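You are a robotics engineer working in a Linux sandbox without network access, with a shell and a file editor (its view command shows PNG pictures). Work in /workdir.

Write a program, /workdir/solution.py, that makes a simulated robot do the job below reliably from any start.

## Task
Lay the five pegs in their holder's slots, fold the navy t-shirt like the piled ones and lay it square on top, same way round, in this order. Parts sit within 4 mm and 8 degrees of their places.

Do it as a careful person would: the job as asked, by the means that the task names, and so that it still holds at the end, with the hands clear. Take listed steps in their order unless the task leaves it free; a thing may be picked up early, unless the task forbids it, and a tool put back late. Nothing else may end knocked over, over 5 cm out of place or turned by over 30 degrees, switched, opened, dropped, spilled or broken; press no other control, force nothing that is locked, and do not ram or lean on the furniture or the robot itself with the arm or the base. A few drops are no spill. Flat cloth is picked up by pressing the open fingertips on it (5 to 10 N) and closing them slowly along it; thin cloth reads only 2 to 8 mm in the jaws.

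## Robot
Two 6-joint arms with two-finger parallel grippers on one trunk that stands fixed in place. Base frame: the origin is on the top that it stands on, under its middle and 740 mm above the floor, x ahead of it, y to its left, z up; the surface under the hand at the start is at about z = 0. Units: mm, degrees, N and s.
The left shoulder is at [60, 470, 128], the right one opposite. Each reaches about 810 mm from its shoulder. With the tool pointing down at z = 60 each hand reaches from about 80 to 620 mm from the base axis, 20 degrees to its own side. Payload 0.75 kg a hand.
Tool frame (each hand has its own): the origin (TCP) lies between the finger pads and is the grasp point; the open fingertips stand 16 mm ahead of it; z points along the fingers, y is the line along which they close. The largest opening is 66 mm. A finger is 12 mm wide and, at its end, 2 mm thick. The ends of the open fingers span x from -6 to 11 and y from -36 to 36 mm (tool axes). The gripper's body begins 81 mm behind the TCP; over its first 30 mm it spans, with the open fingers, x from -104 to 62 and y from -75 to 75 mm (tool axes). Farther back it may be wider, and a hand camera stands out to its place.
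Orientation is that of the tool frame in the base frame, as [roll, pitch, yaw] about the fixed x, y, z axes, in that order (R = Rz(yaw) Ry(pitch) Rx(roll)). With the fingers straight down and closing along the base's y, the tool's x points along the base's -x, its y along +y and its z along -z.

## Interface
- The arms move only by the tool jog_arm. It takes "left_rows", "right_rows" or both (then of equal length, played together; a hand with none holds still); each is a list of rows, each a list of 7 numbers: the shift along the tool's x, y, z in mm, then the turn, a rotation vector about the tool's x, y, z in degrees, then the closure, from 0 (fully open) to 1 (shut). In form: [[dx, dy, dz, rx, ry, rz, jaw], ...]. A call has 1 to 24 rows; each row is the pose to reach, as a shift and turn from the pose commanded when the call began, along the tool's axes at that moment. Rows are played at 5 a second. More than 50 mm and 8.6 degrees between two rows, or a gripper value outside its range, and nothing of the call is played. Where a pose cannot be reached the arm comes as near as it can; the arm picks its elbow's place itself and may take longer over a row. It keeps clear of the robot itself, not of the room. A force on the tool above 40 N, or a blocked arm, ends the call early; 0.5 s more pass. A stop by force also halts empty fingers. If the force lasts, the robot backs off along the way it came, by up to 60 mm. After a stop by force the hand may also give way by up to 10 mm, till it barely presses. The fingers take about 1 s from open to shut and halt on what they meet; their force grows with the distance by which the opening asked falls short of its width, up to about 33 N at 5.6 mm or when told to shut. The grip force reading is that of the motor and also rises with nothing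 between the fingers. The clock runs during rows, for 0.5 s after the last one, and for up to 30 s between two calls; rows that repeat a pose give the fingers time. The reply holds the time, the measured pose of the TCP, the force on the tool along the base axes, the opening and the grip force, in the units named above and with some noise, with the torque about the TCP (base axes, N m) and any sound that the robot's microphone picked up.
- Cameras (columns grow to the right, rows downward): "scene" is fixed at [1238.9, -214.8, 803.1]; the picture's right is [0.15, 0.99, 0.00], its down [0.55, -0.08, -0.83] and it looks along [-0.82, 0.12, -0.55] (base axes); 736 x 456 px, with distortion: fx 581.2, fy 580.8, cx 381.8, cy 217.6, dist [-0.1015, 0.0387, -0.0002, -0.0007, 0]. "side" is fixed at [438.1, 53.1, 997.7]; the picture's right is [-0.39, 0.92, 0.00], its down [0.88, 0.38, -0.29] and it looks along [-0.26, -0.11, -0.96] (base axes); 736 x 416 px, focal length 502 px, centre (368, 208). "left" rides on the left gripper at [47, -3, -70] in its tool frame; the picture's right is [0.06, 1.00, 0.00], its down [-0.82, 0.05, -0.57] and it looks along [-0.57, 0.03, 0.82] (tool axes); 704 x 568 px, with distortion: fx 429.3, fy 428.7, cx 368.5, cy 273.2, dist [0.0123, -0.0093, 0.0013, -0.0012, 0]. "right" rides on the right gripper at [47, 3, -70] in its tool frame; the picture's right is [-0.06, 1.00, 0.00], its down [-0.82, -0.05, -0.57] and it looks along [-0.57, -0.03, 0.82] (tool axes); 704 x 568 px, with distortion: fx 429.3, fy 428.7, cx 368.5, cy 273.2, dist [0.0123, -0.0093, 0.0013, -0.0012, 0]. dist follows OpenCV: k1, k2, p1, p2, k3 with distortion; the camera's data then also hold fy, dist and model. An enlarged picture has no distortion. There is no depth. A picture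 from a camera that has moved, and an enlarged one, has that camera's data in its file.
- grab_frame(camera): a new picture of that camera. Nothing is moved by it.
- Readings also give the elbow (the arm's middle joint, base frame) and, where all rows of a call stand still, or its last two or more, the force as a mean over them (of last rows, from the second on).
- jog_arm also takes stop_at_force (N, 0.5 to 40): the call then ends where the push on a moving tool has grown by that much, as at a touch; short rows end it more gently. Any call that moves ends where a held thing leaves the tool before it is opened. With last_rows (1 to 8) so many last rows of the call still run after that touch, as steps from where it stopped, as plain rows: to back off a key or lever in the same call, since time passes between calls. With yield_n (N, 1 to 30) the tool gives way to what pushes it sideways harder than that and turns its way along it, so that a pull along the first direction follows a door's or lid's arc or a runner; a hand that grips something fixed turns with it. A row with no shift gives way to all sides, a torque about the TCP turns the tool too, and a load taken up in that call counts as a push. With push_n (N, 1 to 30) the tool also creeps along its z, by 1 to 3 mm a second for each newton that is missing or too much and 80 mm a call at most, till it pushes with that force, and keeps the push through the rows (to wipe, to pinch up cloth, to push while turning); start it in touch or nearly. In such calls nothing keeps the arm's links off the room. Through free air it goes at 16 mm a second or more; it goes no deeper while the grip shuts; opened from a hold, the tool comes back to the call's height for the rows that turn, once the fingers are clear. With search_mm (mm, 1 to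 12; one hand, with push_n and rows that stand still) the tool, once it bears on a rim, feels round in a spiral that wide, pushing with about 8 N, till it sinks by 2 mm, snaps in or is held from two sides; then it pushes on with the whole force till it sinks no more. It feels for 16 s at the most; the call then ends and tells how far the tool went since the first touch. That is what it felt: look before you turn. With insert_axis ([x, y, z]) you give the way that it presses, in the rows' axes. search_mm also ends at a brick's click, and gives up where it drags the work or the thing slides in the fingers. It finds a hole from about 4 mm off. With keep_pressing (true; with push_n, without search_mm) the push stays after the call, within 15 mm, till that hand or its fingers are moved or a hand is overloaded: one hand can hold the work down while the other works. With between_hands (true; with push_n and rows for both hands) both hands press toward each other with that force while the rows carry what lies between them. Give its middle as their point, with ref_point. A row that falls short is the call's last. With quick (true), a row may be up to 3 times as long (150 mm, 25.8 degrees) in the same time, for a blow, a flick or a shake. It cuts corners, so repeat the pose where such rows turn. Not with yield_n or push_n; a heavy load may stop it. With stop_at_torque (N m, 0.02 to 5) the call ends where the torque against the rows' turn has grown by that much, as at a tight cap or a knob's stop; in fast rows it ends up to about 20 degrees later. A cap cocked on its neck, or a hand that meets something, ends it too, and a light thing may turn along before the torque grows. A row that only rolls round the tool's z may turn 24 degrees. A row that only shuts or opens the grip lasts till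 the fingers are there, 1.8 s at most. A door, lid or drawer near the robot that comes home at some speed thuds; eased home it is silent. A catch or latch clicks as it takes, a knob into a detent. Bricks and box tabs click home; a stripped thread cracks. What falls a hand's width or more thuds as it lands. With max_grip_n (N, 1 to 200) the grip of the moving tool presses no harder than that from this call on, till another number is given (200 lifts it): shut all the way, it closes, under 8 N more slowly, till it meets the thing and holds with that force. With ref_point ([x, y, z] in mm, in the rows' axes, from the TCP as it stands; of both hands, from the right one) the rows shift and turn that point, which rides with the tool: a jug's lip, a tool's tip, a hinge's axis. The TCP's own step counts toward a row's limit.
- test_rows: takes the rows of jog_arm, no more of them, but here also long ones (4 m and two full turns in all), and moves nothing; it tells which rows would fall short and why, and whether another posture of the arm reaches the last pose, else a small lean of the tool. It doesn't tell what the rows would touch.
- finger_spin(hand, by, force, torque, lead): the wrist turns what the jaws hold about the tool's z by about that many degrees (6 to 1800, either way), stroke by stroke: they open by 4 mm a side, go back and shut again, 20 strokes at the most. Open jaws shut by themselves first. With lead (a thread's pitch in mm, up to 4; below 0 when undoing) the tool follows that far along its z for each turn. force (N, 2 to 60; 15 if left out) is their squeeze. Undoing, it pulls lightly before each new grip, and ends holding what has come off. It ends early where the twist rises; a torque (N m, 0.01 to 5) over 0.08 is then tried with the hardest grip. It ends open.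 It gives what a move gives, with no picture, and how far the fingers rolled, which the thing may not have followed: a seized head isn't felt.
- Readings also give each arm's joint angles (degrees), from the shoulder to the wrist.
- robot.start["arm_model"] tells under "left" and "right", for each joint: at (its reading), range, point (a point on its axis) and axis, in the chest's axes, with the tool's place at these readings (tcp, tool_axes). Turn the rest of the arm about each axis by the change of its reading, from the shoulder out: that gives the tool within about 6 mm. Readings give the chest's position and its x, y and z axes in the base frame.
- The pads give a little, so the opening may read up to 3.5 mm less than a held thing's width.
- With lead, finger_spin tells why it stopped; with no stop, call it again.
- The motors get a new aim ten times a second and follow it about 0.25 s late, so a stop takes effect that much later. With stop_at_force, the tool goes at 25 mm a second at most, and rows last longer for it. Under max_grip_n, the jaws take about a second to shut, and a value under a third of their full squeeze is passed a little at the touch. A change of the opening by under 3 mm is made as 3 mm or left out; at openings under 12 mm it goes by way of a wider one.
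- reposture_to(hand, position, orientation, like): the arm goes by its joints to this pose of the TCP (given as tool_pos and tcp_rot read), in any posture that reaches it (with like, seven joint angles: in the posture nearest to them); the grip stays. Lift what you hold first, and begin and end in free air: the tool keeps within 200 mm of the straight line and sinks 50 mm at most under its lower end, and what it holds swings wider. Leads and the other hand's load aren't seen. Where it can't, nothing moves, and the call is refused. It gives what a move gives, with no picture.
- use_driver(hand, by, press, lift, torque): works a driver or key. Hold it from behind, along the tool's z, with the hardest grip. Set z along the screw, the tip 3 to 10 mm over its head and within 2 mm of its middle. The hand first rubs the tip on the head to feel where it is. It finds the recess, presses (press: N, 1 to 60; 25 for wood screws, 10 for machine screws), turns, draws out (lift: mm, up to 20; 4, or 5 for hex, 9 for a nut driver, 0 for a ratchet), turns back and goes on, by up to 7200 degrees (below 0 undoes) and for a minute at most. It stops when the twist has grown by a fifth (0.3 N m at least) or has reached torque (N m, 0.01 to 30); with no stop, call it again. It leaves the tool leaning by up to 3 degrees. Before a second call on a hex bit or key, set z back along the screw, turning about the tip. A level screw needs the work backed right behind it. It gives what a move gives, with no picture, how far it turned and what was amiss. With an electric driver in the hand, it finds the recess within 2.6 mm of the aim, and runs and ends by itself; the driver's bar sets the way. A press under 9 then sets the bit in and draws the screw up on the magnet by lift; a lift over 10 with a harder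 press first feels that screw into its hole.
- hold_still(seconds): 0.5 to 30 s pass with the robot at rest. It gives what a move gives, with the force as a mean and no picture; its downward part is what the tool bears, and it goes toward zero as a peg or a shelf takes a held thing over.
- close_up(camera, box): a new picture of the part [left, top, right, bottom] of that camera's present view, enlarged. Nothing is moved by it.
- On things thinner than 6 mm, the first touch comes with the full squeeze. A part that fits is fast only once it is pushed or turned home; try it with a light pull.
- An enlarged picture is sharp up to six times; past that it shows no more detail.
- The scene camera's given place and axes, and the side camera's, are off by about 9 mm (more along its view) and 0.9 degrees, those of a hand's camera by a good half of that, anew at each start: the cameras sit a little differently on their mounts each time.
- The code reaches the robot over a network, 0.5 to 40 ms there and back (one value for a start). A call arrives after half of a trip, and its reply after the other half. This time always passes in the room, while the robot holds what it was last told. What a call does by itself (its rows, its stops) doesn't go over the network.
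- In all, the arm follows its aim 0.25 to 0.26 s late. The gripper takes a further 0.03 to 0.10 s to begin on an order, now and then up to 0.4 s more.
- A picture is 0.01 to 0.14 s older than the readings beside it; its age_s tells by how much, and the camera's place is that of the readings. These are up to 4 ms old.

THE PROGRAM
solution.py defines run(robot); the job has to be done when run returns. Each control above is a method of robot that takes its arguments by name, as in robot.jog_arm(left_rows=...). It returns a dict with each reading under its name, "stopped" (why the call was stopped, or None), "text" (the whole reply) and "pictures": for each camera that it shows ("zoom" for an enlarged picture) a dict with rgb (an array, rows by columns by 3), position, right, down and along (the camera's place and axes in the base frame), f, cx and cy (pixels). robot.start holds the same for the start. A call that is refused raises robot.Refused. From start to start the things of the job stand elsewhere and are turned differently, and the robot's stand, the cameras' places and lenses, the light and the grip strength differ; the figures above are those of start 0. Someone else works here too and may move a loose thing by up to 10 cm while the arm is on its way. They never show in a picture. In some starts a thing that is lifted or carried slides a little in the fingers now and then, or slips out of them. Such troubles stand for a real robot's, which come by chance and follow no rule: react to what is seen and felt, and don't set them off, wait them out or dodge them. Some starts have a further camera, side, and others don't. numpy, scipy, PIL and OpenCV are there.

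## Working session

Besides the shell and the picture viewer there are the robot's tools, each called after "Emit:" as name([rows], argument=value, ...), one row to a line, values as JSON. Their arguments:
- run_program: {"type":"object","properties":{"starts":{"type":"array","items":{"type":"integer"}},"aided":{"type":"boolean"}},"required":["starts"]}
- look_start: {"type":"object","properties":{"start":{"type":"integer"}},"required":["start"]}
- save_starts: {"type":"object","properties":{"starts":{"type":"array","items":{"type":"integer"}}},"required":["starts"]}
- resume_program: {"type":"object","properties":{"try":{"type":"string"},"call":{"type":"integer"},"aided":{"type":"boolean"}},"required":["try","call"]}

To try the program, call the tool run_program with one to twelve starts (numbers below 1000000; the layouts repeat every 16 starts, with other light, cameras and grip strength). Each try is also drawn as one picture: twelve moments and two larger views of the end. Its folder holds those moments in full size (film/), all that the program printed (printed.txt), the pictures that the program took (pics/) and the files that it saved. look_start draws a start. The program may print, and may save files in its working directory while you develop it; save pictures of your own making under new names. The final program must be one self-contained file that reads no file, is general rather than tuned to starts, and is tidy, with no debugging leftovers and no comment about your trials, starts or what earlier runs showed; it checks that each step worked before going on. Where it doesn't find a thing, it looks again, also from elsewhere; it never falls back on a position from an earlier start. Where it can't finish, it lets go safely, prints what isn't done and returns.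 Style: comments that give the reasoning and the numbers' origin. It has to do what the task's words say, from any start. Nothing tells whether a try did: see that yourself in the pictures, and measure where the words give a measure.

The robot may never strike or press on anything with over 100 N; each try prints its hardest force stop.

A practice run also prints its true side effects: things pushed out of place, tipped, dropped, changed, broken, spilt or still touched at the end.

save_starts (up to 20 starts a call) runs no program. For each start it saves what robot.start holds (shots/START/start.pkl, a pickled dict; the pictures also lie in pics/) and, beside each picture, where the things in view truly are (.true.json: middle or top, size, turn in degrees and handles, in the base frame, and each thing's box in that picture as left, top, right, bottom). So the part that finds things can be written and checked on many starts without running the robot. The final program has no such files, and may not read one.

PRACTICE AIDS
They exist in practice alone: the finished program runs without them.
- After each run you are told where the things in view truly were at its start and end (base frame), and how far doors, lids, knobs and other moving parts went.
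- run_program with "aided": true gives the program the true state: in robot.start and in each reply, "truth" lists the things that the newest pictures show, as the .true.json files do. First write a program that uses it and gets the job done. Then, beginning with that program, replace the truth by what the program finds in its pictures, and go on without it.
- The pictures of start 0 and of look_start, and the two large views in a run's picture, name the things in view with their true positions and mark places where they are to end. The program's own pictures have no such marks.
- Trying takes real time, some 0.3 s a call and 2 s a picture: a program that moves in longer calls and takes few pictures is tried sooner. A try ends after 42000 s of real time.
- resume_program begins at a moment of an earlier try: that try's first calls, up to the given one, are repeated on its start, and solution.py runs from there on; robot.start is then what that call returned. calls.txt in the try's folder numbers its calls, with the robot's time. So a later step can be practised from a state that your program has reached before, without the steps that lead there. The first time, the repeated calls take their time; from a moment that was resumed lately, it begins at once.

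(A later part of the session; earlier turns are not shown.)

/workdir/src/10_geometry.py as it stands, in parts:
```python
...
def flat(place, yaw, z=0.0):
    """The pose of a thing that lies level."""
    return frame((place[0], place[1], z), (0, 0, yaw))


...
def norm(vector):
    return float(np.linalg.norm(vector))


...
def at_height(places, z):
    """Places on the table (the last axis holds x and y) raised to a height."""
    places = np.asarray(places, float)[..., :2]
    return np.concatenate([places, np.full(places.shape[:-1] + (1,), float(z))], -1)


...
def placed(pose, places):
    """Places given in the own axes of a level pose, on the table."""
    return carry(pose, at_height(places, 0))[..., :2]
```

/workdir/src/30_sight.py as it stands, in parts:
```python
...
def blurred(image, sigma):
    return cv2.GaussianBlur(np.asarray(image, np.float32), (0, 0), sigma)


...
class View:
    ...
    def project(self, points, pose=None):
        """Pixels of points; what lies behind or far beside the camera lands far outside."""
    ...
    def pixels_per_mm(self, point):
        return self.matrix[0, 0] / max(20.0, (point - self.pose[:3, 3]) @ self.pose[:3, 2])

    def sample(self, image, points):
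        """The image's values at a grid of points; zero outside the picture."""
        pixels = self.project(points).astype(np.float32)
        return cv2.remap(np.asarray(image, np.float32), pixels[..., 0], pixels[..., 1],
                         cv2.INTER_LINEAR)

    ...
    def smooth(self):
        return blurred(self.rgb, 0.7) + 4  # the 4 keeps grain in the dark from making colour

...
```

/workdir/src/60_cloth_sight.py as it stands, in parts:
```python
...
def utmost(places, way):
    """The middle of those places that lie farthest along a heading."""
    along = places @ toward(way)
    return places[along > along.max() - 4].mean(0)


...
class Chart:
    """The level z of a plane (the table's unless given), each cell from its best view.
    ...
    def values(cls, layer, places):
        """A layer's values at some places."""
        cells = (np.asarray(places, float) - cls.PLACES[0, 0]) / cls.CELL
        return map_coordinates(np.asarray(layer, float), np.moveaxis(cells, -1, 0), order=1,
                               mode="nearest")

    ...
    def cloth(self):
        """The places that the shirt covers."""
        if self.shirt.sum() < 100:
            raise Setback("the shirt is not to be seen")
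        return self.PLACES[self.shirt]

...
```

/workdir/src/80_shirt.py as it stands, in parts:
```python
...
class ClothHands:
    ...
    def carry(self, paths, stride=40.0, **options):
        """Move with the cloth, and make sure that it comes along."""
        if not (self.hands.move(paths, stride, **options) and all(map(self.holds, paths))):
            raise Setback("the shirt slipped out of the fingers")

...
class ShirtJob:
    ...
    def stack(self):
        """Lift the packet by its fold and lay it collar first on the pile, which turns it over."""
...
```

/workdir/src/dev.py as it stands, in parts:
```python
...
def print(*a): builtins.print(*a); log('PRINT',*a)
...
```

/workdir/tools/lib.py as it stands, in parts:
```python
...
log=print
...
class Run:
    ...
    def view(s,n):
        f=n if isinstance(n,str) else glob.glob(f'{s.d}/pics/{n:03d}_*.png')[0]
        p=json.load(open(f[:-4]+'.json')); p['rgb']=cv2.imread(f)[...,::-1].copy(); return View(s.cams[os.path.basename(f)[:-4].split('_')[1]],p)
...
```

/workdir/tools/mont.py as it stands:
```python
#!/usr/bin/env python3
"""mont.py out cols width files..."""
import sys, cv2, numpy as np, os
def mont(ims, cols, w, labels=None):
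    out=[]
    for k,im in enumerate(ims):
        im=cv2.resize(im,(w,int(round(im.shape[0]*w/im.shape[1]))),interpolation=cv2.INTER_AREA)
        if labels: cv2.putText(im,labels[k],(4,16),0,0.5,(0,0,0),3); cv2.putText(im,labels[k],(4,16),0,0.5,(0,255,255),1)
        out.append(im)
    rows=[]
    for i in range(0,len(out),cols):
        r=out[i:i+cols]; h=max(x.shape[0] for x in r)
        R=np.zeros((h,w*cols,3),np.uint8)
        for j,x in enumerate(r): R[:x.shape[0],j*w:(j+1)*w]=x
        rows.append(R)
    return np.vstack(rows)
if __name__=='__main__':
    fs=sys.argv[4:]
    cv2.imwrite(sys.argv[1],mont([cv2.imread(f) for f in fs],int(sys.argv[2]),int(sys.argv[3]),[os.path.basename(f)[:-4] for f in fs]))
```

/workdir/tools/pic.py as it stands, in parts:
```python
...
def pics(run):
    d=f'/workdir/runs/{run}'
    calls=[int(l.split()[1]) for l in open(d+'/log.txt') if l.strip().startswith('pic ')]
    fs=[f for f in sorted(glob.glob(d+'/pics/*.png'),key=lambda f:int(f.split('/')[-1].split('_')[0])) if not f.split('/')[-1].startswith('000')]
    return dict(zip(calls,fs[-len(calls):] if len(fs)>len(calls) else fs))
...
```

```bash
cd /workdir && sed -n 1,135p src/30_sight.py; sed -n '/^class Cell/,$p' src/40_calibration.py
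```

```text
# ------------------------------------------------------------------ pictures

def picture_pose(picture):
    pose = frame(picture["position"])
    axes = np.column_stack([picture["right"], picture["down"], picture["along"]])
    pose[:3, :3] = Rotation.from_matrix(axes).as_matrix()
    return pose


def blurred(image, sigma):
    return cv2.GaussianBlur(np.asarray(image, np.float32), (0, 0), sigma)


def disc(radius):
    return cv2.getStructuringElement(cv2.MORPH_ELLIPSE, (2 * radius + 1,) * 2)


def grown(mask, radius):
    return cv2.dilate(mask.astype(np.uint8), disc(radius)) > 0


class Camera:
    """A camera with what has been learnt about it: its errors and its colour of wood."""

    def __init__(self, name, arm=None):
        self.name, self.arm = name, arm
        # A hand camera's errors are its arm's; the fixed one is off by 9 mm and 0.9 degrees.
        self.errors = arm.errors if arm else np.zeros(6)
        self.error_sizes = Arm.ERROR_SIZES if arm else np.array([8, 8, 14, 0.8, 0.8, 0.8])
        self.wood_samples = []
        self.fingers = None  # the pixels that the open fingers hide

    def learn_wood(self, view):
        """The table is the only large thing with clearly less blue than red."""
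        wood = (view.blueness < -0.45) & (view.smooth[..., 1] > 60)
        if wood.mean() > 0.1:
            self.wood_samples.append([np.median(view.redness[wood]),
                                      np.median(view.blueness[wood])])

    @property
    def wood(self):
        return np.median(self.wood_samples or [[0.28, -0.75]], axis=0)


class View:
    """One picture: its geometry, and its pixels sorted by colour.

    Exposure and colour cast differ between cameras, so colours are told apart by the
    logarithms of channel ratios, counted from those of the wood in the same camera.
    """

    def __init__(self, camera, picture):
        self.camera = camera
        self.rgb = picture["rgb"]
        self.matrix = np.array([[picture["f"], 0, picture["cx"]],
                                [0, picture.get("fy", picture["f"]), picture["cy"]], [0, 0, 1]])
        self.distortion = np.array(picture.get("dist", np.zeros(5)), float)
        self.given = picture_pose(picture)
        if camera.arm:
            self.joints = camera.arm.joints_for(self.given @ inverse(camera.arm.mount))
            self.torques = weight_torques(self.joints)
        self.place()

    def pose_with(self, errors):
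        arm = self.camera.arm
        if not arm:
            return nudged(self.given, errors)
        return nudged(arm.true_pose(self.joints, self.torques, errors) @ arm.mount, errors[15:])

    def place(self):
        """Apply the camera's errors as now known."""
        self.pose = self.pose_with(self.camera.errors)

    @property
    def tool(self):
        """The pose of the tool that carried the camera."""
        return self.camera.arm.true_pose(self.joints, self.torques, self.camera.errors)

    def project(self, points, pose=None):
        """Pixels of points; what lies behind or far beside the camera lands far outside."""
        pose = self.pose if pose is None else pose
        local = (np.asarray(points, float) - pose[:3, 3]) @ pose[:3, :3]
        depth = np.maximum(local[..., 2], 1e-3)
        x, y = np.clip(local[..., 0] / depth, -1.5, 1.5), np.clip(local[..., 1] / depth, -1.5, 1.5)
        k1, k2, p1, p2 = self.distortion[:4]
        square = x * x + y * y
        gain = 1 + k1 * square + k2 * square ** 2
        bent = np.stack([x * gain + 2 * p1 * x * y + p2 * (square + 2 * x * x),
                         y * gain + p1 * (square + 2 * y * y) + 2 * p2 * x * y], -1)
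        return bent * np.diag(self.matrix)[:2] + self.matrix[:2, 2]

    def locate(self, pixels, z):
        """Where the pixels' rays meet the level z."""
        pixels = np.asarray(pixels, float).reshape(-1, 1, 2)
        rays = at_height(cv2.undistortPoints(pixels, self.matrix, self.distortion)[:, 0], 1)
        rays = rays @ self.pose[:3, :3].T
        eye = self.pose[:3, 3]
        return eye + rays * ((z - eye[2]) / np.minimum(rays[:, 2], -1e-3))[:, None]

    def pixels_per_mm(self, point):
        return self.matrix[0, 0] / max(20.0, (point - self.pose[:3, 3]) @ self.pose[:3, 2])

    def sample(self, image, points):
        """The image's values at a grid of points; zero outside the picture."""
        pixels = self.project(points).astype(np.float32)
        return cv2.remap(np.asarray(image, np.float32), pixels[..., 0], pixels[..., 1],
                         cv2.INTER_LINEAR)

    @cached_property
    def smooth(self):
        return blurred(self.rgb, 0.7) + 4  # the 4 keeps grain in the dark from making colour

    @cached_property
    def redness(self):
        return np.log(self.smooth[..., 0] / self.smooth[..., 1])

    @cached_property
    def blueness(self):
        return np.log(self.smooth[..., 2] / self.smooth[..., 0])

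    @cached_property
    def brightness(self):
        """About 1 for wood, 0.3 for the navy cloth and 0.2 for the black arms."""
        red = self.smooth[..., 0]
        return red / np.percentile(red[::4, ::4], 90)

    @cached_property
    def lit(self):
        return self.brightness > 0.26

    @cached_property
    def orange(self):
        """From 0 for wood to 1 for a peg, which is about 0.45 redder."""
        return np.clip((self.redness - self.camera.wood[0] - 0.1) / 0.25, 0, 1) * self.lit

class Cell:
    """The robot with its hands and eyes."""

    # Views for the calibration, as distance, turn and lean: the wrist's errors only part
    # from the camera's when it rolls, and the shoulder's from the elbow's when the reach varies.
    STUDY_VIEWS = ((330, 0, 0), (270, 80, 0), (200, 0, -25), (270, -80, 0), (220, -140, 20),
                   (380, 0, 25), (200, 30, 10))

    def __init__(self, robot):
        self.robot = robot
        self.hands = Hands(robot)
        self.eyes = Eyes(robot, self.hands)
        self.left, self.right = self.hands.both

    def rest_step(self, arm):
        """Ahead of the arm's own shoulder and high: clear of the other arm and of the view."""
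        return step((270, arm.side * 500, 300), 0, (0, 0), FULL_OPENING)

    def rest(self, *arms):
        """Raise these hands and take them aside."""
        paths = {}
        for arm in arms:
            if norm(arm.aim["tip"] - self.rest_step(arm)["tip"]) > 1:
                paths[arm] = [self.rise_step(arm), self.rest_step(arm)]
        if paths:
            self.hands.move(paths, stride=46)

    def rise_step(self, arm, height=130):
        tip = arm.aim["tip"]
        return step(at_height(tip, max(tip[2], height)))

    def view_from(self, arm, pose_step):
        # The step is held for two rows more, since a picture is older than its readings.
        self.hands.go(arm, self.rise_step(arm), pose_step, step(rows=2), stride=46)
        return self.eyes.look(arm.name)

    def look_at(self, place, distance):
        """A view of a place on the table by the hand on whose side it is."""
        arm = self.left if place[1] > 0 else self.right
        self.rest(self.hands.other(arm))
        return self.view_from(arm, vantage(arm, place, distance) or self.rest_step(arm))

    def let_go(self):
        """Lower what a hand still holds, open the fingers and rise."""
        for arm in self.hands.both:
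            if arm.aim["opening"] < 5 and arm.width > 0.8:
                self.hands.go(arm, step(at_height(arm.aim["tip"], 25)), stop_at_force=15)
            if arm.aim["opening"] < 30:
                self.hands.go(arm, step(opening=30))
            self.hands.go(arm, self.rise_step(arm))

    def calibrate(self):
        for arm in self.hands.both:
            self.hands.anchor(arm)
        self.rest(*self.hands.both)
        self.eyes.study(self.eyes.look("scene"))
        for arm in self.hands.both:
            for number, (distance, turn, lean) in enumerate(self.STUDY_VIEWS):
                target = self._study_target(arm, number)
                pose_step = vantage(arm, target, distance, turn * arm.side, lean)
                if pose_step:
                    self.eyes.study(self.view_from(arm, pose_step))
            self.rest(arm)
        self.eyes.conclude()
        log_calibration(self)  #dev

    def _study_target(self, arm, number):
        """The holder or the nearest pegs by turns; failing both, the table ahead."""
        holder, pegs = self.eyes.holder(), self.eyes.pegs()
        if holder is not None and number % 3 != 1 and norm(holder[:2, 3] - arm.shoulder[:2]) < 680:
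            return holder[:2, 3]
        pegs.sort(key=lambda place: norm(place - arm.shoulder[:2]))
        return np.mean(pegs[:3], axis=0) if pegs else np.array([350, 150.0 * arm.side])
```

```bash
cd /workdir && cat tools/top.py tools/pic.py; ls runs/027_start0/pics/*.png | tr '\n' ' '; ls runs/027_start0/*.pkl runs/026_start0/*.pkl; sed -n '/^def vantage/,/^class Cell/p' src/40_calibration.py
```

```text
#!/usr/bin/env python3
"""top.py run state cols call... : top-down maps (x down, y right, 100 mm grid) of pictures by call number -> v/m.png; env Z, BOX=x0,x1,y0,y1, RES"""
exec(open('/workdir/tools/lib.py').read())
from pic import pics
def topdown(v,z=3,box=(0,660,-350,750),res=0.8,gain=1.5):
    xs=np.arange(box[0],box[1],1/res); ys=np.arange(box[2],box[3],1/res)
    g=np.stack(np.meshgrid(xs,ys,indexing='ij'),-1)
    im=v.sample(v.rgb[...,::-1],at_height(g,z)); im=(255*(im.clip(0,255)/255)**(1/gain)).astype('u1')
    o=im.copy()
    for x in range(int(np.ceil(box[0]/100))*100,box[1],100):
        r=int((x-box[0])*res); cv2.line(o,(0,r),(o.shape[1],r),(255,255,255),1); cv2.putText(im,str(x),(2,r-2),0,0.4,(0,255,255),1); cv2.putText(o,str(x),(2,r-2),0,0.4,(0,255,255),1)
    for y in range(int(np.ceil(box[2]/100))*100,box[3],100):
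        c=int((y-box[2])*res); cv2.line(o,(c,0),(c,o.shape[0]),(255,255,255),1); cv2.putText(im,str(y),(c+2,o.shape[0]-4),0,0.4,(0,255,255),1); cv2.putText(o,str(y),(c+2,o.shape[0]-4),0,0.4,(0,255,255),1)
    return cv2.addWeighted(im,.75,o,.25,0)
def anyview(r,f):
    n=os.path.basename(f)[:-4].split('_')[1]
    if n=='zoom': r.cams['zoom']=r.cams['scene']
    if n not in r.cams: r.cams[n]=Camera(n)
    return r.view(f)
if __name__=='__main__':
    r=Run(sys.argv[1],sys.argv[2]); P=pics(sys.argv[1]); want=[]
    for a in sys.argv[4:]:
        lo,_,hi=a.partition('-'); want+=[c for c in P if int(lo)<=c<=int(hi or lo)]
    box=[int(x) for x in os.environ.get('BOX','0,660,-350,750').split(',')]
    ims=[topdown(anyview(r,P[c]),float(os.environ.get('Z',3)),box,float(os.environ.get('RES',.7))) for c in want]
    cv2.imwrite('/workdir/v/m.png',mont(ims,int(sys.argv[3]),ims[0].shape[1],[str(c) for c in want])); print(want)
#!/usr/bin/env python3
"""pic.py run cols width call... : montage of the pictures taken at these call numbers (a-b ranges allowed)"""
import sys, glob, re, cv2
sys.path.insert(0,'/workdir/tools')
from mont import mont
def pics(run):
    d=f'/workdir/runs/{run}'
    calls=[int(l.split()[1]) for l in open(d+'/log.txt') if l.strip().startswith('pic ')]
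    fs=[f for f in sorted(glob.glob(d+'/pics/*.png'),key=lambda f:int(f.split('/')[-1].split('_')[0])) if not f.split('/')[-1].startswith('000')]
    return dict(zip(calls,fs[-len(calls):] if len(fs)>len(calls) else fs))
if __name__=='__main__':
    P=pics(sys.argv[1]); want=[]
    for a in sys.argv[4:]:
        lo,_,hi=a.partition('-'); want+=[c for c in P if int(lo)<=c<=int(hi or lo)]
    cv2.imwrite('/workdir/v/m.png',mont([cv2.imread(P[c]) for c in want],int(sys.argv[2]),int(sys.argv[3]),[str(c) for c in want])); print(want)
runs/027_start0/pics/265_side.png runs/027_start0/pics/267_left.png runs/027_start0/pics/276_scene.png runs/027_start0/pics/283_scene.png runs/027_start0/pics/309_scene.png runs/027_start0/pics/310_side.png runs/026_start0/s1.pkl
runs/026_start0/s2.pkl
runs/027_start0/s1.pkl
def vantage(arm, target, distance, turn=0.0, lean=0.0):
    """A step that shows the target between the open fingers, this far beyond them.

    turn counts from the arm's bearing, and lean away from its shoulder.
    """
    bearing = arm.bearing(target)
    for extra in sorted(range(-30, 60, 3), key=abs):
        leaned = (lean + extra) * toward(bearing)
        sight = tool_pose((0, 0, 0), bearing + turn, leaned)[:3, :3] @ SIGHT_LINE
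        tip = at_height(target, 0) - distance * sight
        if (tip[2] > 130 and tip[0] > 90 and norm(tip[:2]) > POLE_CLEARANCE + 30
                and norm(tip[:2] - arm.shoulder[:2]) > 190
                and arm.reaches(tool_pose(tip, bearing + turn, leaned))):
            return step(tip, bearing + turn, leaned, FULL_OPENING)
    return None


def fingertip_corners(dark):
    """Pixels of the two corners of each fingertip, from the mask of the open fingers."""
    rows, columns = np.nonzero(dark)
    pixels, corners = np.column_stack([columns, rows]), []
    for inward, half in ((1, columns < dark.shape[1] / 2), (-1, columns >= dark.shape[1] / 2)):
        finger = pixels[half & (rows < dark.shape[0] / 2)]
        for way in ((0.8 * inward, -0.6), (inward, 0.12)):
            reach = finger @ way
            corners.append(finger[reach > reach.max() - 0.7].mean(0) + 0.7 * np.array(way))
    return np.array(corners)


class Eyes:
    """The three cameras that every start has, and the errors of their readings.

    The readings put a hand's camera up to 6 degrees wrong. Pegs and holder lie still on
    the table, so seeing them from several postures tells those errors, by least squares.
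    """

    def __init__(self, robot, hands):
        self.robot = robot
        self.cameras = {arm.name: Camera(arm.name, arm) for arm in hands.both}
        self.cameras["scene"] = Camera("scene")
        for name, camera in self.cameras.items():
            camera.learn_wood(View(camera, robot.start["pictures"][name]))
        self.views = []
        self.landmarks = []  # (kind, [x, y, yaw])
        self.sightings = []  # (view, landmark's number, its points, their pixels, noise in px)
        self.fingertips = {}  # camera: (view, points in the tool frame, their pixels)

    def look(self, name):
        picture = self.robot.grab_frame(camera=name)["pictures"][name]
        return View(self.cameras[name], picture)

    def study(self, view):
        """Add what a view shows to the evidence, and improve the errors by it."""
        view.camera.learn_wood(view)
        self.views.append(view)
        self._record(view)
        self._solve()

    def conclude(self):
        """Find the fingertips, then measure all views anew with the errors taken out."""
        for camera in self.cameras.values():
            views = [view for view in self.views if view.camera is camera]
            if camera.arm and len(views) > 2:
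                self._find_fingers(camera, views)
        self._solve()
        self.sightings = []
        for view in self.views:
            self._record(view)
        self._solve()

    def holder(self):
        poses = [flat(place, place[2]) for kind, place in self.landmarks if kind == "holder"]
        return poses[-1] if poses else None

    def pegs(self):
        return [place[:2] for kind, place in self.landmarks if kind == "peg"]

    def _find_fingers(self, camera, views):
        # The fingers are what stays dark, and in place, in every picture.
        dark = np.sort([view.brightness for view in views], axis=0)[-2] < 0.55
        _, labels = cv2.connectedComponents(dark.astype(np.uint8))
        middle = dark.shape[0] // 2
        dark &= np.isin(labels, labels[middle - 40:middle + 80, [0, -1]])
        camera.fingers = grown(dark, 4)
        points = [(TIP[0] + along, side * FULL_OPENING / 2, TIP[2])
                  for side in (-1, 1) for along in (4.9, -4.9)]
        try:
            pixels = fingertip_corners(dark)
        except ValueError:
            return
        if np.abs(views[0].project(carry(views[0].tool, points)) - pixels).max() < 80:
            self.fingertips[camera] = (views[0], np.array(points), pixels)

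    def _record(self, view):
        seen = []
        for pose, share in find_pegs(view, least=0.72):
            seen.append(("peg", pose, np.array([(-25.0, 0, 8), (25, 0, 8)]), 1.0))
        found = find_holder(view, sizes=(8, 8, 15, 3, 3, 5))
        if found and len(found[1]) > 110:
            pose, edges = found
            corners = edges[[np.argmax(edges @ (x, y, 0)) for x in (-1, 1) for y in (-1, 1)]]
            seen.append(("holder", pose, corners, 0.3))
        for (kind, pose, points, blur), number in zip(seen, self._identify(seen)):
            pixels = view.project(carry(pose, points))
            if number is None:
                number = len(self.landmarks)
                self.landmarks.append((kind, np.array([*pose[:2, 3], yaw_of(pose)])))
            elif abs(wrap(yaw_of(pose) - self.landmarks[number][1][2])) > 90:
                points = points * (-1, -1, 1)  # the holder looks the same from both sides
            noise = 0.3 + blur * view.pixels_per_mm(pose[:3, 3])
            self.sightings.append((view, number, points, pixels, noise))

    def _identify(self, seen):
        """Each thing's landmark, under the one shift of the view that pairs up most."""
        pairs = [(index, number, place[:2] - pose[:2, 3])
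                 for index, (kind, pose, _, _) in enumerate(seen)
                 for number, (sort, place) in enumerate(self.landmarks)
                 if kind == sort and norm(place[:2] - pose[:2, 3]) < 80
                 and abs(wrap(place[2] - yaw_of(pose), 360 if kind == "peg" else 180)) < 14]
        best, numbers = 0, {}
        for _, _, shift in pairs:
            agreed = {index: number for index, number, gap in pairs if norm(gap - shift) < 28}
            if len(agreed) - norm(shift) / 90 > best:
                best, numbers = len(agreed) - norm(shift) / 90, agreed
        return [numbers.get(index) for index in range(len(seen))]

    def _solve(self):
        cameras = list(self.cameras.values())
        sizes = np.concatenate([camera.error_sizes for camera in cameras])
        cuts = np.cumsum([len(camera.errors) for camera in cameras])

        def misfit(unknowns):
            scaled, places = unknowns[:cuts[-1]], unknowns[cuts[-1]:].reshape(-1, 3)
            errors = dict(zip(cameras, np.split(scaled * sizes, cuts[:-1])))
            poses = {view: view.pose_with(errors[view.camera]) for view in self.views}
            things = [flat(place, place[2]) for place in places]
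            terms = [(view.project(carry(things[number], points), poses[view]) - pixels) / noise
                     for view, number, points, pixels, noise in self.sightings]
            for camera, (view, points, pixels) in self.fingertips.items():
                mount = nudged(camera.arm.mount, errors[camera][15:])
                terms.append((view.project(points, mount) - pixels) / 1.5)
            terms = np.concatenate([np.zeros((0, 2))] + terms)
            # Far misses count for little: the thing may have been moved in between.
            misses = np.linalg.norm(terms, axis=1, keepdims=True) + 1e-9
            return np.r_[(terms * 3 * np.sqrt(np.log1p((misses / 3) ** 2)) / misses).ravel(), scaled]

        guess = np.concatenate([camera.errors / camera.error_sizes for camera in cameras]
                               + [place for _, place in self.landmarks])
        result = least_squares(misfit, guess, max_nfev=25, ftol=1e-3)
        log("solve", len(self.sightings), len(self.landmarks), round(result.cost, 1), result.nfev)  #dev
        errors = np.split(result.x[:cuts[-1]] * sizes, cuts[:-1])
        for camera, solved in zip(cameras, errors):
            camera.errors[:] = solved
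        for (_, place), solved in zip(self.landmarks, result.x[cuts[-1]:].reshape(-1, 3)):
            place[:] = solved
        for view in self.views:
            view.place()


class Cell:
```

```bash
cd /workdir && cat tools/lib.py; python3 - <<'E'
import sys
sys.path.insert(0,'tools')
from pic import pics
for r,a,b in (('055_start4',278,283),('055_start4',364,368),('053_start11',0,999),('046_start11',255,266),('049_start11',260,271),('027_start0',0,999),('051_start11',350,360)):
    P=pics(r); print(r,{c:P[c].split('/')[-1] for c in P if a<=c<=b})
E
grep -h "CHECK" runs/046_start11/log.txt runs/049_start11/log.txt | cut -c1-100
```

```text
import sys, glob, pickle, json, time, os
sys.path.insert(0,'/workdir/tools')
from mont import mont
exec(''.join(open(f).read() for f in sorted(glob.glob('/workdir/src/[0-8]*.py'))))
np.set_printoptions(precision=1,suppress=True,linewidth=200)
log=print
_d=open('/workdir/src/dev.py').read(); exec(_d[_d.index('def chart_picture'):_d.index('def log_chart')])
def log_chart(*a): pass
class Run:
    def __init__(s,d,state='state'):
        s.d=f'/workdir/runs/{d}'; s.st=pickle.load(open(f'{s.d}/{state}.pkl' if '/' not in state else f'/workdir/runs/{state}.pkl','rb')); start=pickle.load(open('/workdir/shots/0/start.pkl','rb')); s.cams={}
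        for n,c in s.st['cams'].items():
            arm=None
            if n!='scene': arm=Arm(n,start); arm.__dict__.update(s.st['arms'][n])
            cam=s.cams[n]=Camera(n,arm); cam.errors[:]=c['errors']; cam.wood_samples=c['wood_samples']; cam.fingers=c['fingers']
    def files(s,cam=''): return sorted(glob.glob(f'{s.d}/pics/*{cam}.png'))
    def view(s,n):
        f=n if isinstance(n,str) else glob.glob(f'{s.d}/pics/{n:03d}_*.png')[0]
        p=json.load(open(f[:-4]+'.json')); p['rgb']=cv2.imread(f)[...,::-1].copy(); return View(s.cams[os.path.basename(f)[:-4].split('_')[1]],p)
def rectify(v,pose,z,half=(60,100),res=6):
    g=np.stack(np.meshgrid(np.arange(-half[1],half[1],1/res),np.arange(-half[0],half[0],1/res)),-1)[...,::-1]
    return v.sample(v.rgb[...,::-1],carry(pose,at_height(g,z))).clip(0,255).astype('u1')
055_start4 {280: '308_left.png', 281: '309_right.png', 282: '310_scene.png'}
055_start4 {365: '395_left.png', 367: '397_left.png'}
053_start11 {319: '367_left.png', 320: '368_right.png', 321: '369_scene.png', 322: '370_scene.png', 323: '371_zoom.png', 326: '374_left.png', 332: '380_left.png', 338: '387_left.png', 340: '389_left.png', 341: '390_right.png', 342: '391_scene.png', 349: '398_scene.png', 351: '400_scene.png', 352: '401_zoom.png', 356: '405_left.png', 357: '406_scene.png', 358: '407_zoom.png'}
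046_start11 {255: '296_scene.png', 263: '304_left.png', 264: '305_right.png', 265: '306_scene.png'}
049_start11 {268: '311_left.png', 269: '312_right.png', 270: '313_scene.png'}
027_start0 {223: '267_left.png', 231: '276_scene.png', 238: '283_scene.png', 263: '309_scene.png', 264: '310_side.png'}
051_start11 {352: '402_left.png', 353: '403_scene.png', 354: '404_zoom.png', 356: '406_left.png'}
CHECK [616.1   4.6] 1.3 [ 4.   7.7 10.7 30.8] TRUE [[137, -184, 2], [129, 157, 12], [494, 260, 1], [
CHECK [610.9   8.9] 2.1 [ 7.4 11.5 15.  29.6] TRUE [[135, -85, 18], [141, 53, 16], [447, 63, 31], [4
CHECK [585.6   9.1] 2.1 [ 4.   7.4 10.4 17.9] TRUE [[557, -59, 22], [542, 76, 28], [445, 57, 19], [4
CHECK [583.4  10.6] 3.5 [ 3.5  6.8  8.2 17.1] TRUE [[109, -196, 2], [91, 145, 13], [456, 270, 1], [4
CHECK [580.6  17.1] 4.8 [ 2.   5.1  6.2 12.4] TRUE [[116, -80, 19], [132, 7, 13], [473, -24, 29], [4
CHECK [579.4  12.5] 2.6 [ 2.   5.2  7.2 12.4] TRUE [[579, -44, 10], [547, 52, 5], [464, -22, 23], [4
```

```bash
cd /workdir && cat > tools/t_face.py <<'E'
exec(open('/workdir/tools/lib.py').read())
def neckline(chart,pose):
    turns=np.radians(np.linspace(-55,55,23)); ways=np.column_stack([-np.cos(turns),np.sin(turns)])
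    def valley(x,y):
        arc=ways*(50,56)+(x,y)
        a,b,c=(Chart.values(chart.shade,placed(pose,arc+off*ways)) for off in (-5,0,5))
        return np.median(np.minimum(a,c)-b)
    return max((valley(x,y),x,y) for x in range(-20,17,2) for y in range(-12,13,3))
ims=[]
for run,st,ns,z,pose in [('055_start4','spread',(308,309,310),4,flat((569.2,.8),.8)),('049_start11','spread',(311,312,313),4,flat((583.4,10.6),3.5)),('046_start11','spread',(304,305,306),4,flat((616,4.6),1.3)),
   ('055_start4','spread',(397,),58,flat((174,268),183)),('055_start4','spread',(395,),58,flat((174,268),183)),('053_start11','stack',(405,),58,None),('051_start11','stack',(406,),58,None),('027_start0','s1',(267,),4,None)]:
    r=Run(run,st); V=[r.view(n) for n in ns]; ch=Chart(V,z)
    if pose is None:
        best=max((neckline(ch,flat(p,a))[0],tuple(p),a) for a in ((170,180,190) if z>10 else (0,)) for p in [utmost(ch.cloth(),a)+d for d in ((0,-56),(0,56),(0,0),(0,28),(0,-28))])
        pose=flat(best[1],best[2])
    print(run,ns,pose[:2,3],np.round(neckline(ch,pose),3).tolist())
    g=np.stack(np.meshgrid(np.arange(-130,40,.5),np.arange(-110,110,.5),indexing='ij'),-1); s=Chart.values(ch.shade,placed(pose,g)); m=np.median(s)
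    ims.append(cv2.cvtColor(np.clip(128+(s-m)*200,0,255).astype('u1'),cv2.COLOR_GRAY2BGR))
cv2.imwrite('/workdir/v/m.png',mont(ims,4,440))
E
python3 tools/t_face.py
```

```text
055_start4 (308, 309, 310) [569.2   0.8] [-0.001, -4.0, 12.0]
049_start11 (311, 312, 313) [583.4  10.6] [0.071, -12.0, -9.0]
046_start11 (304, 305, 306) [616.    4.6] [0.004, -14.0, -9.0]
055_start4 (397,) [174. 268.] [0.047, 8.0, -9.0]
055_start4 (395,) [174. 268.] [0.038, 10.0, -6.0]
053_start11 (405,) [209.6 326.2] [0.072, -10.0, -6.0]
051_start11 (406,) [220.7 320.5] [0.488, -10.0, 6.0]
027_start0 (267,) [556.3 114. ] [0.011, -14.0, -12.0]
```

View /workdir/v/m.png

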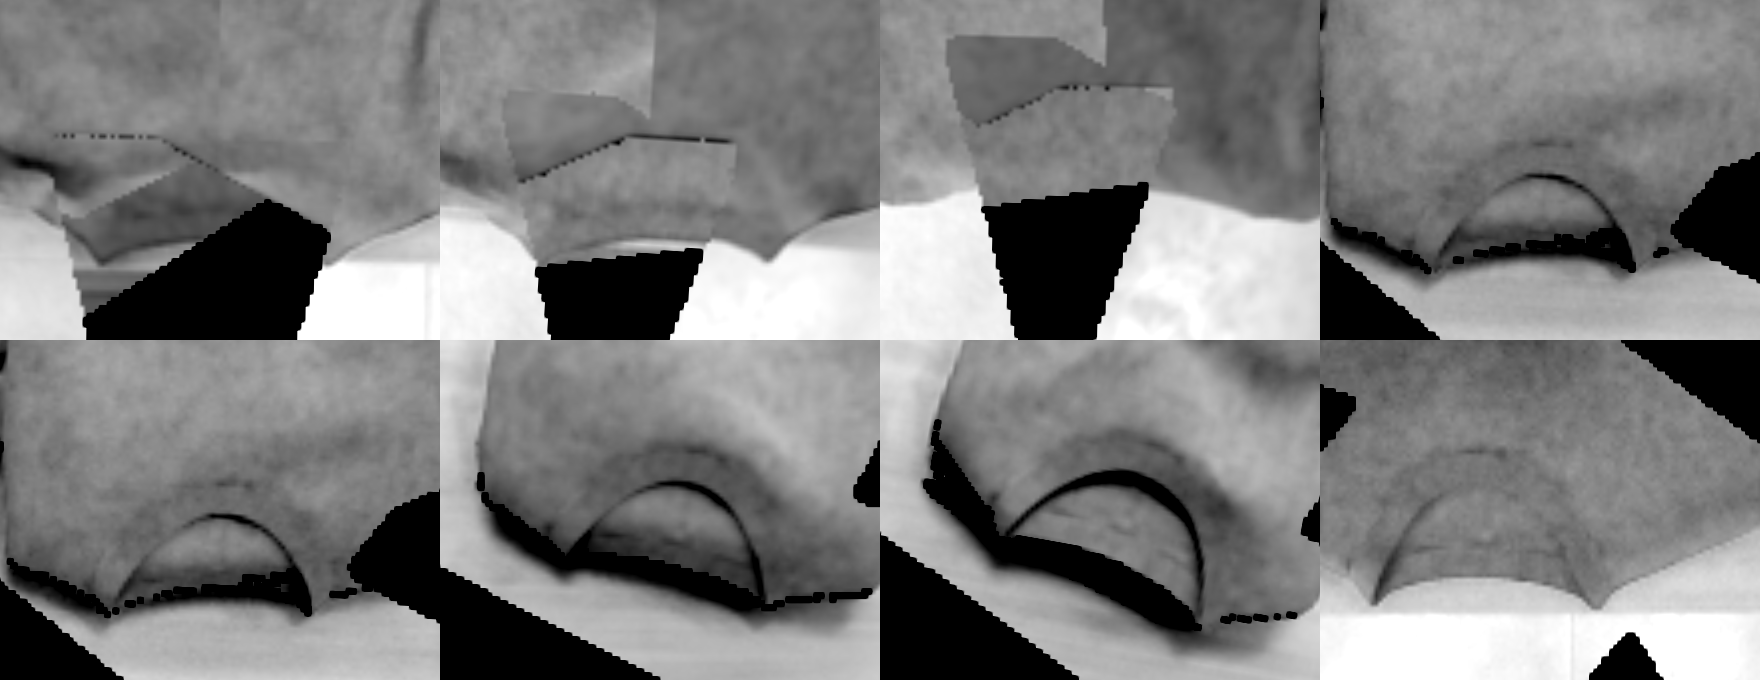

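```bash
cd /workdir && cat > tools/t_face.py <<'E'
exec(open('/workdir/tools/lib.py').read())
def neckline(view,pose,full=False):
    shade=blurred(np.log(view.smooth[...,2]),0.6*view.pixels_per_mm(pose[:3,3]))
    across=np.linspace(-0.85,0.85,35); best=[]
    for depth,x,y in itertools.product(range(48,67,3),range(-10,11,2),range(-10,11,2)):
        arc=np.column_stack([x-depth*(1-across**2)**0.75,y+54*across])
        normals=np.gradient(arc,axis=0)[:,::-1]*(1,-1); normals/=np.linalg.norm(normals,axis=1,keepdims=True)
        a,b,c=view.sample(shade,carry(pose,at_height(arc+np.multiply.outer((-4,0,4),normals),0)))
        v=np.minimum(a,c)-b
        best.append((max(np.median(v[:17]),np.median(v[18:])),depth,x,y))
    return max(best)
if __name__=='__main__':
  for run,st,n,pose in [('055_start4','spread',397,flat((171,268),183,58)),('053_start11','stack',405,flat((215,326),183,58)),('051_start11','stack',406,flat((228,316),170,58)),('027_start0','s1',267,flat((558,135),0,3)),
   ('027_start0','s1',267,flat((480,135),0,3)),('027_start0','s1',267,flat((450,70),0,3)),('027_start0','s1',267,flat((470,200),0,3)),('027_start0','s1',267,flat((400,130),0,3))]:
    r=Run(run,st); v=r.view(n); t=time.time()
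    print(run,n,round(v.pixels_per_mm(pose[:3,3]),2),[round(float(x),3) for x in neckline(v,pose)],round(time.time()-t,2),v.pose[:3,3])
E
python3 tools/t_face.py
```

```text
055_start4 397 1.36 [0.328, 48.0, 2.0, -2.0] 0.08 [192.7 364.2 396.8]
053_start11 405 1.43 [0.479, 57.0, 4.0, 6.0] 0.08 [187.6 392.4 385.7]
051_start11 406 1.41 [0.605, 54.0, 0.0, -6.0] 0.08 [198.4 389.  385.8]
027_start0 267 1.65 [0.013, 51.0, 2.0, 8.0] 0.08 [419.9 161.7 230.7]
027_start0 267 1.92 [0.015, 51.0, 4.0, -2.0] 0.08 [419.9 161.7 230.7]
027_start0 267 1.85 [0.02, 51.0, -10.0, 8.0] 0.08 [419.9 161.7 230.7]
027_start0 267 2.18 [0.0, 66.0, 10.0, 10.0] 0.07 [419.9 161.7 230.7]
027_start0 267 2.28 [0.0, 66.0, 10.0, 10.0] 0.08 [419.9 161.7 230.7]
```

```bash
cd /workdir && python3 - <<'E'
exec(open('/workdir/tools/lib.py').read())
ims=[]
for run,st,n,pose in [('027_start0','s1',276,flat((558,135),0,3)),('027_start0','s1',283,flat((558,135),0,3)),('055_start4','spread',310,flat((569,1),0,3)),('049_start11','spread',313,flat((583,10),0,3))]:
    r=Run(run,st); v=r.view(n); p=v.project(pose[:3,3]).astype(int)
    im=cv2.resize(v.rgb[max(p[1]-50,0):p[1]+25,p[0]-55:p[0]+55,::-1],None,fx=5,fy=5,interpolation=cv2.INTER_CUBIC); ims.append((255*(im/255.)**.55).astype('u1'))
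cv2.imwrite('v/m.png',mont(ims,4,440))
E
ls runs/02[5-9]*/pics/*zoom* runs/03*/pics/*zoom* runs/04*/pics/*zoom* 2>/dev/null | head -20
```

```text
runs/032_start0/pics/332_zoom.json
runs/032_start0/pics/332_zoom.png
runs/034_start0/pics/347_zoom.json
runs/034_start0/pics/347_zoom.png
```

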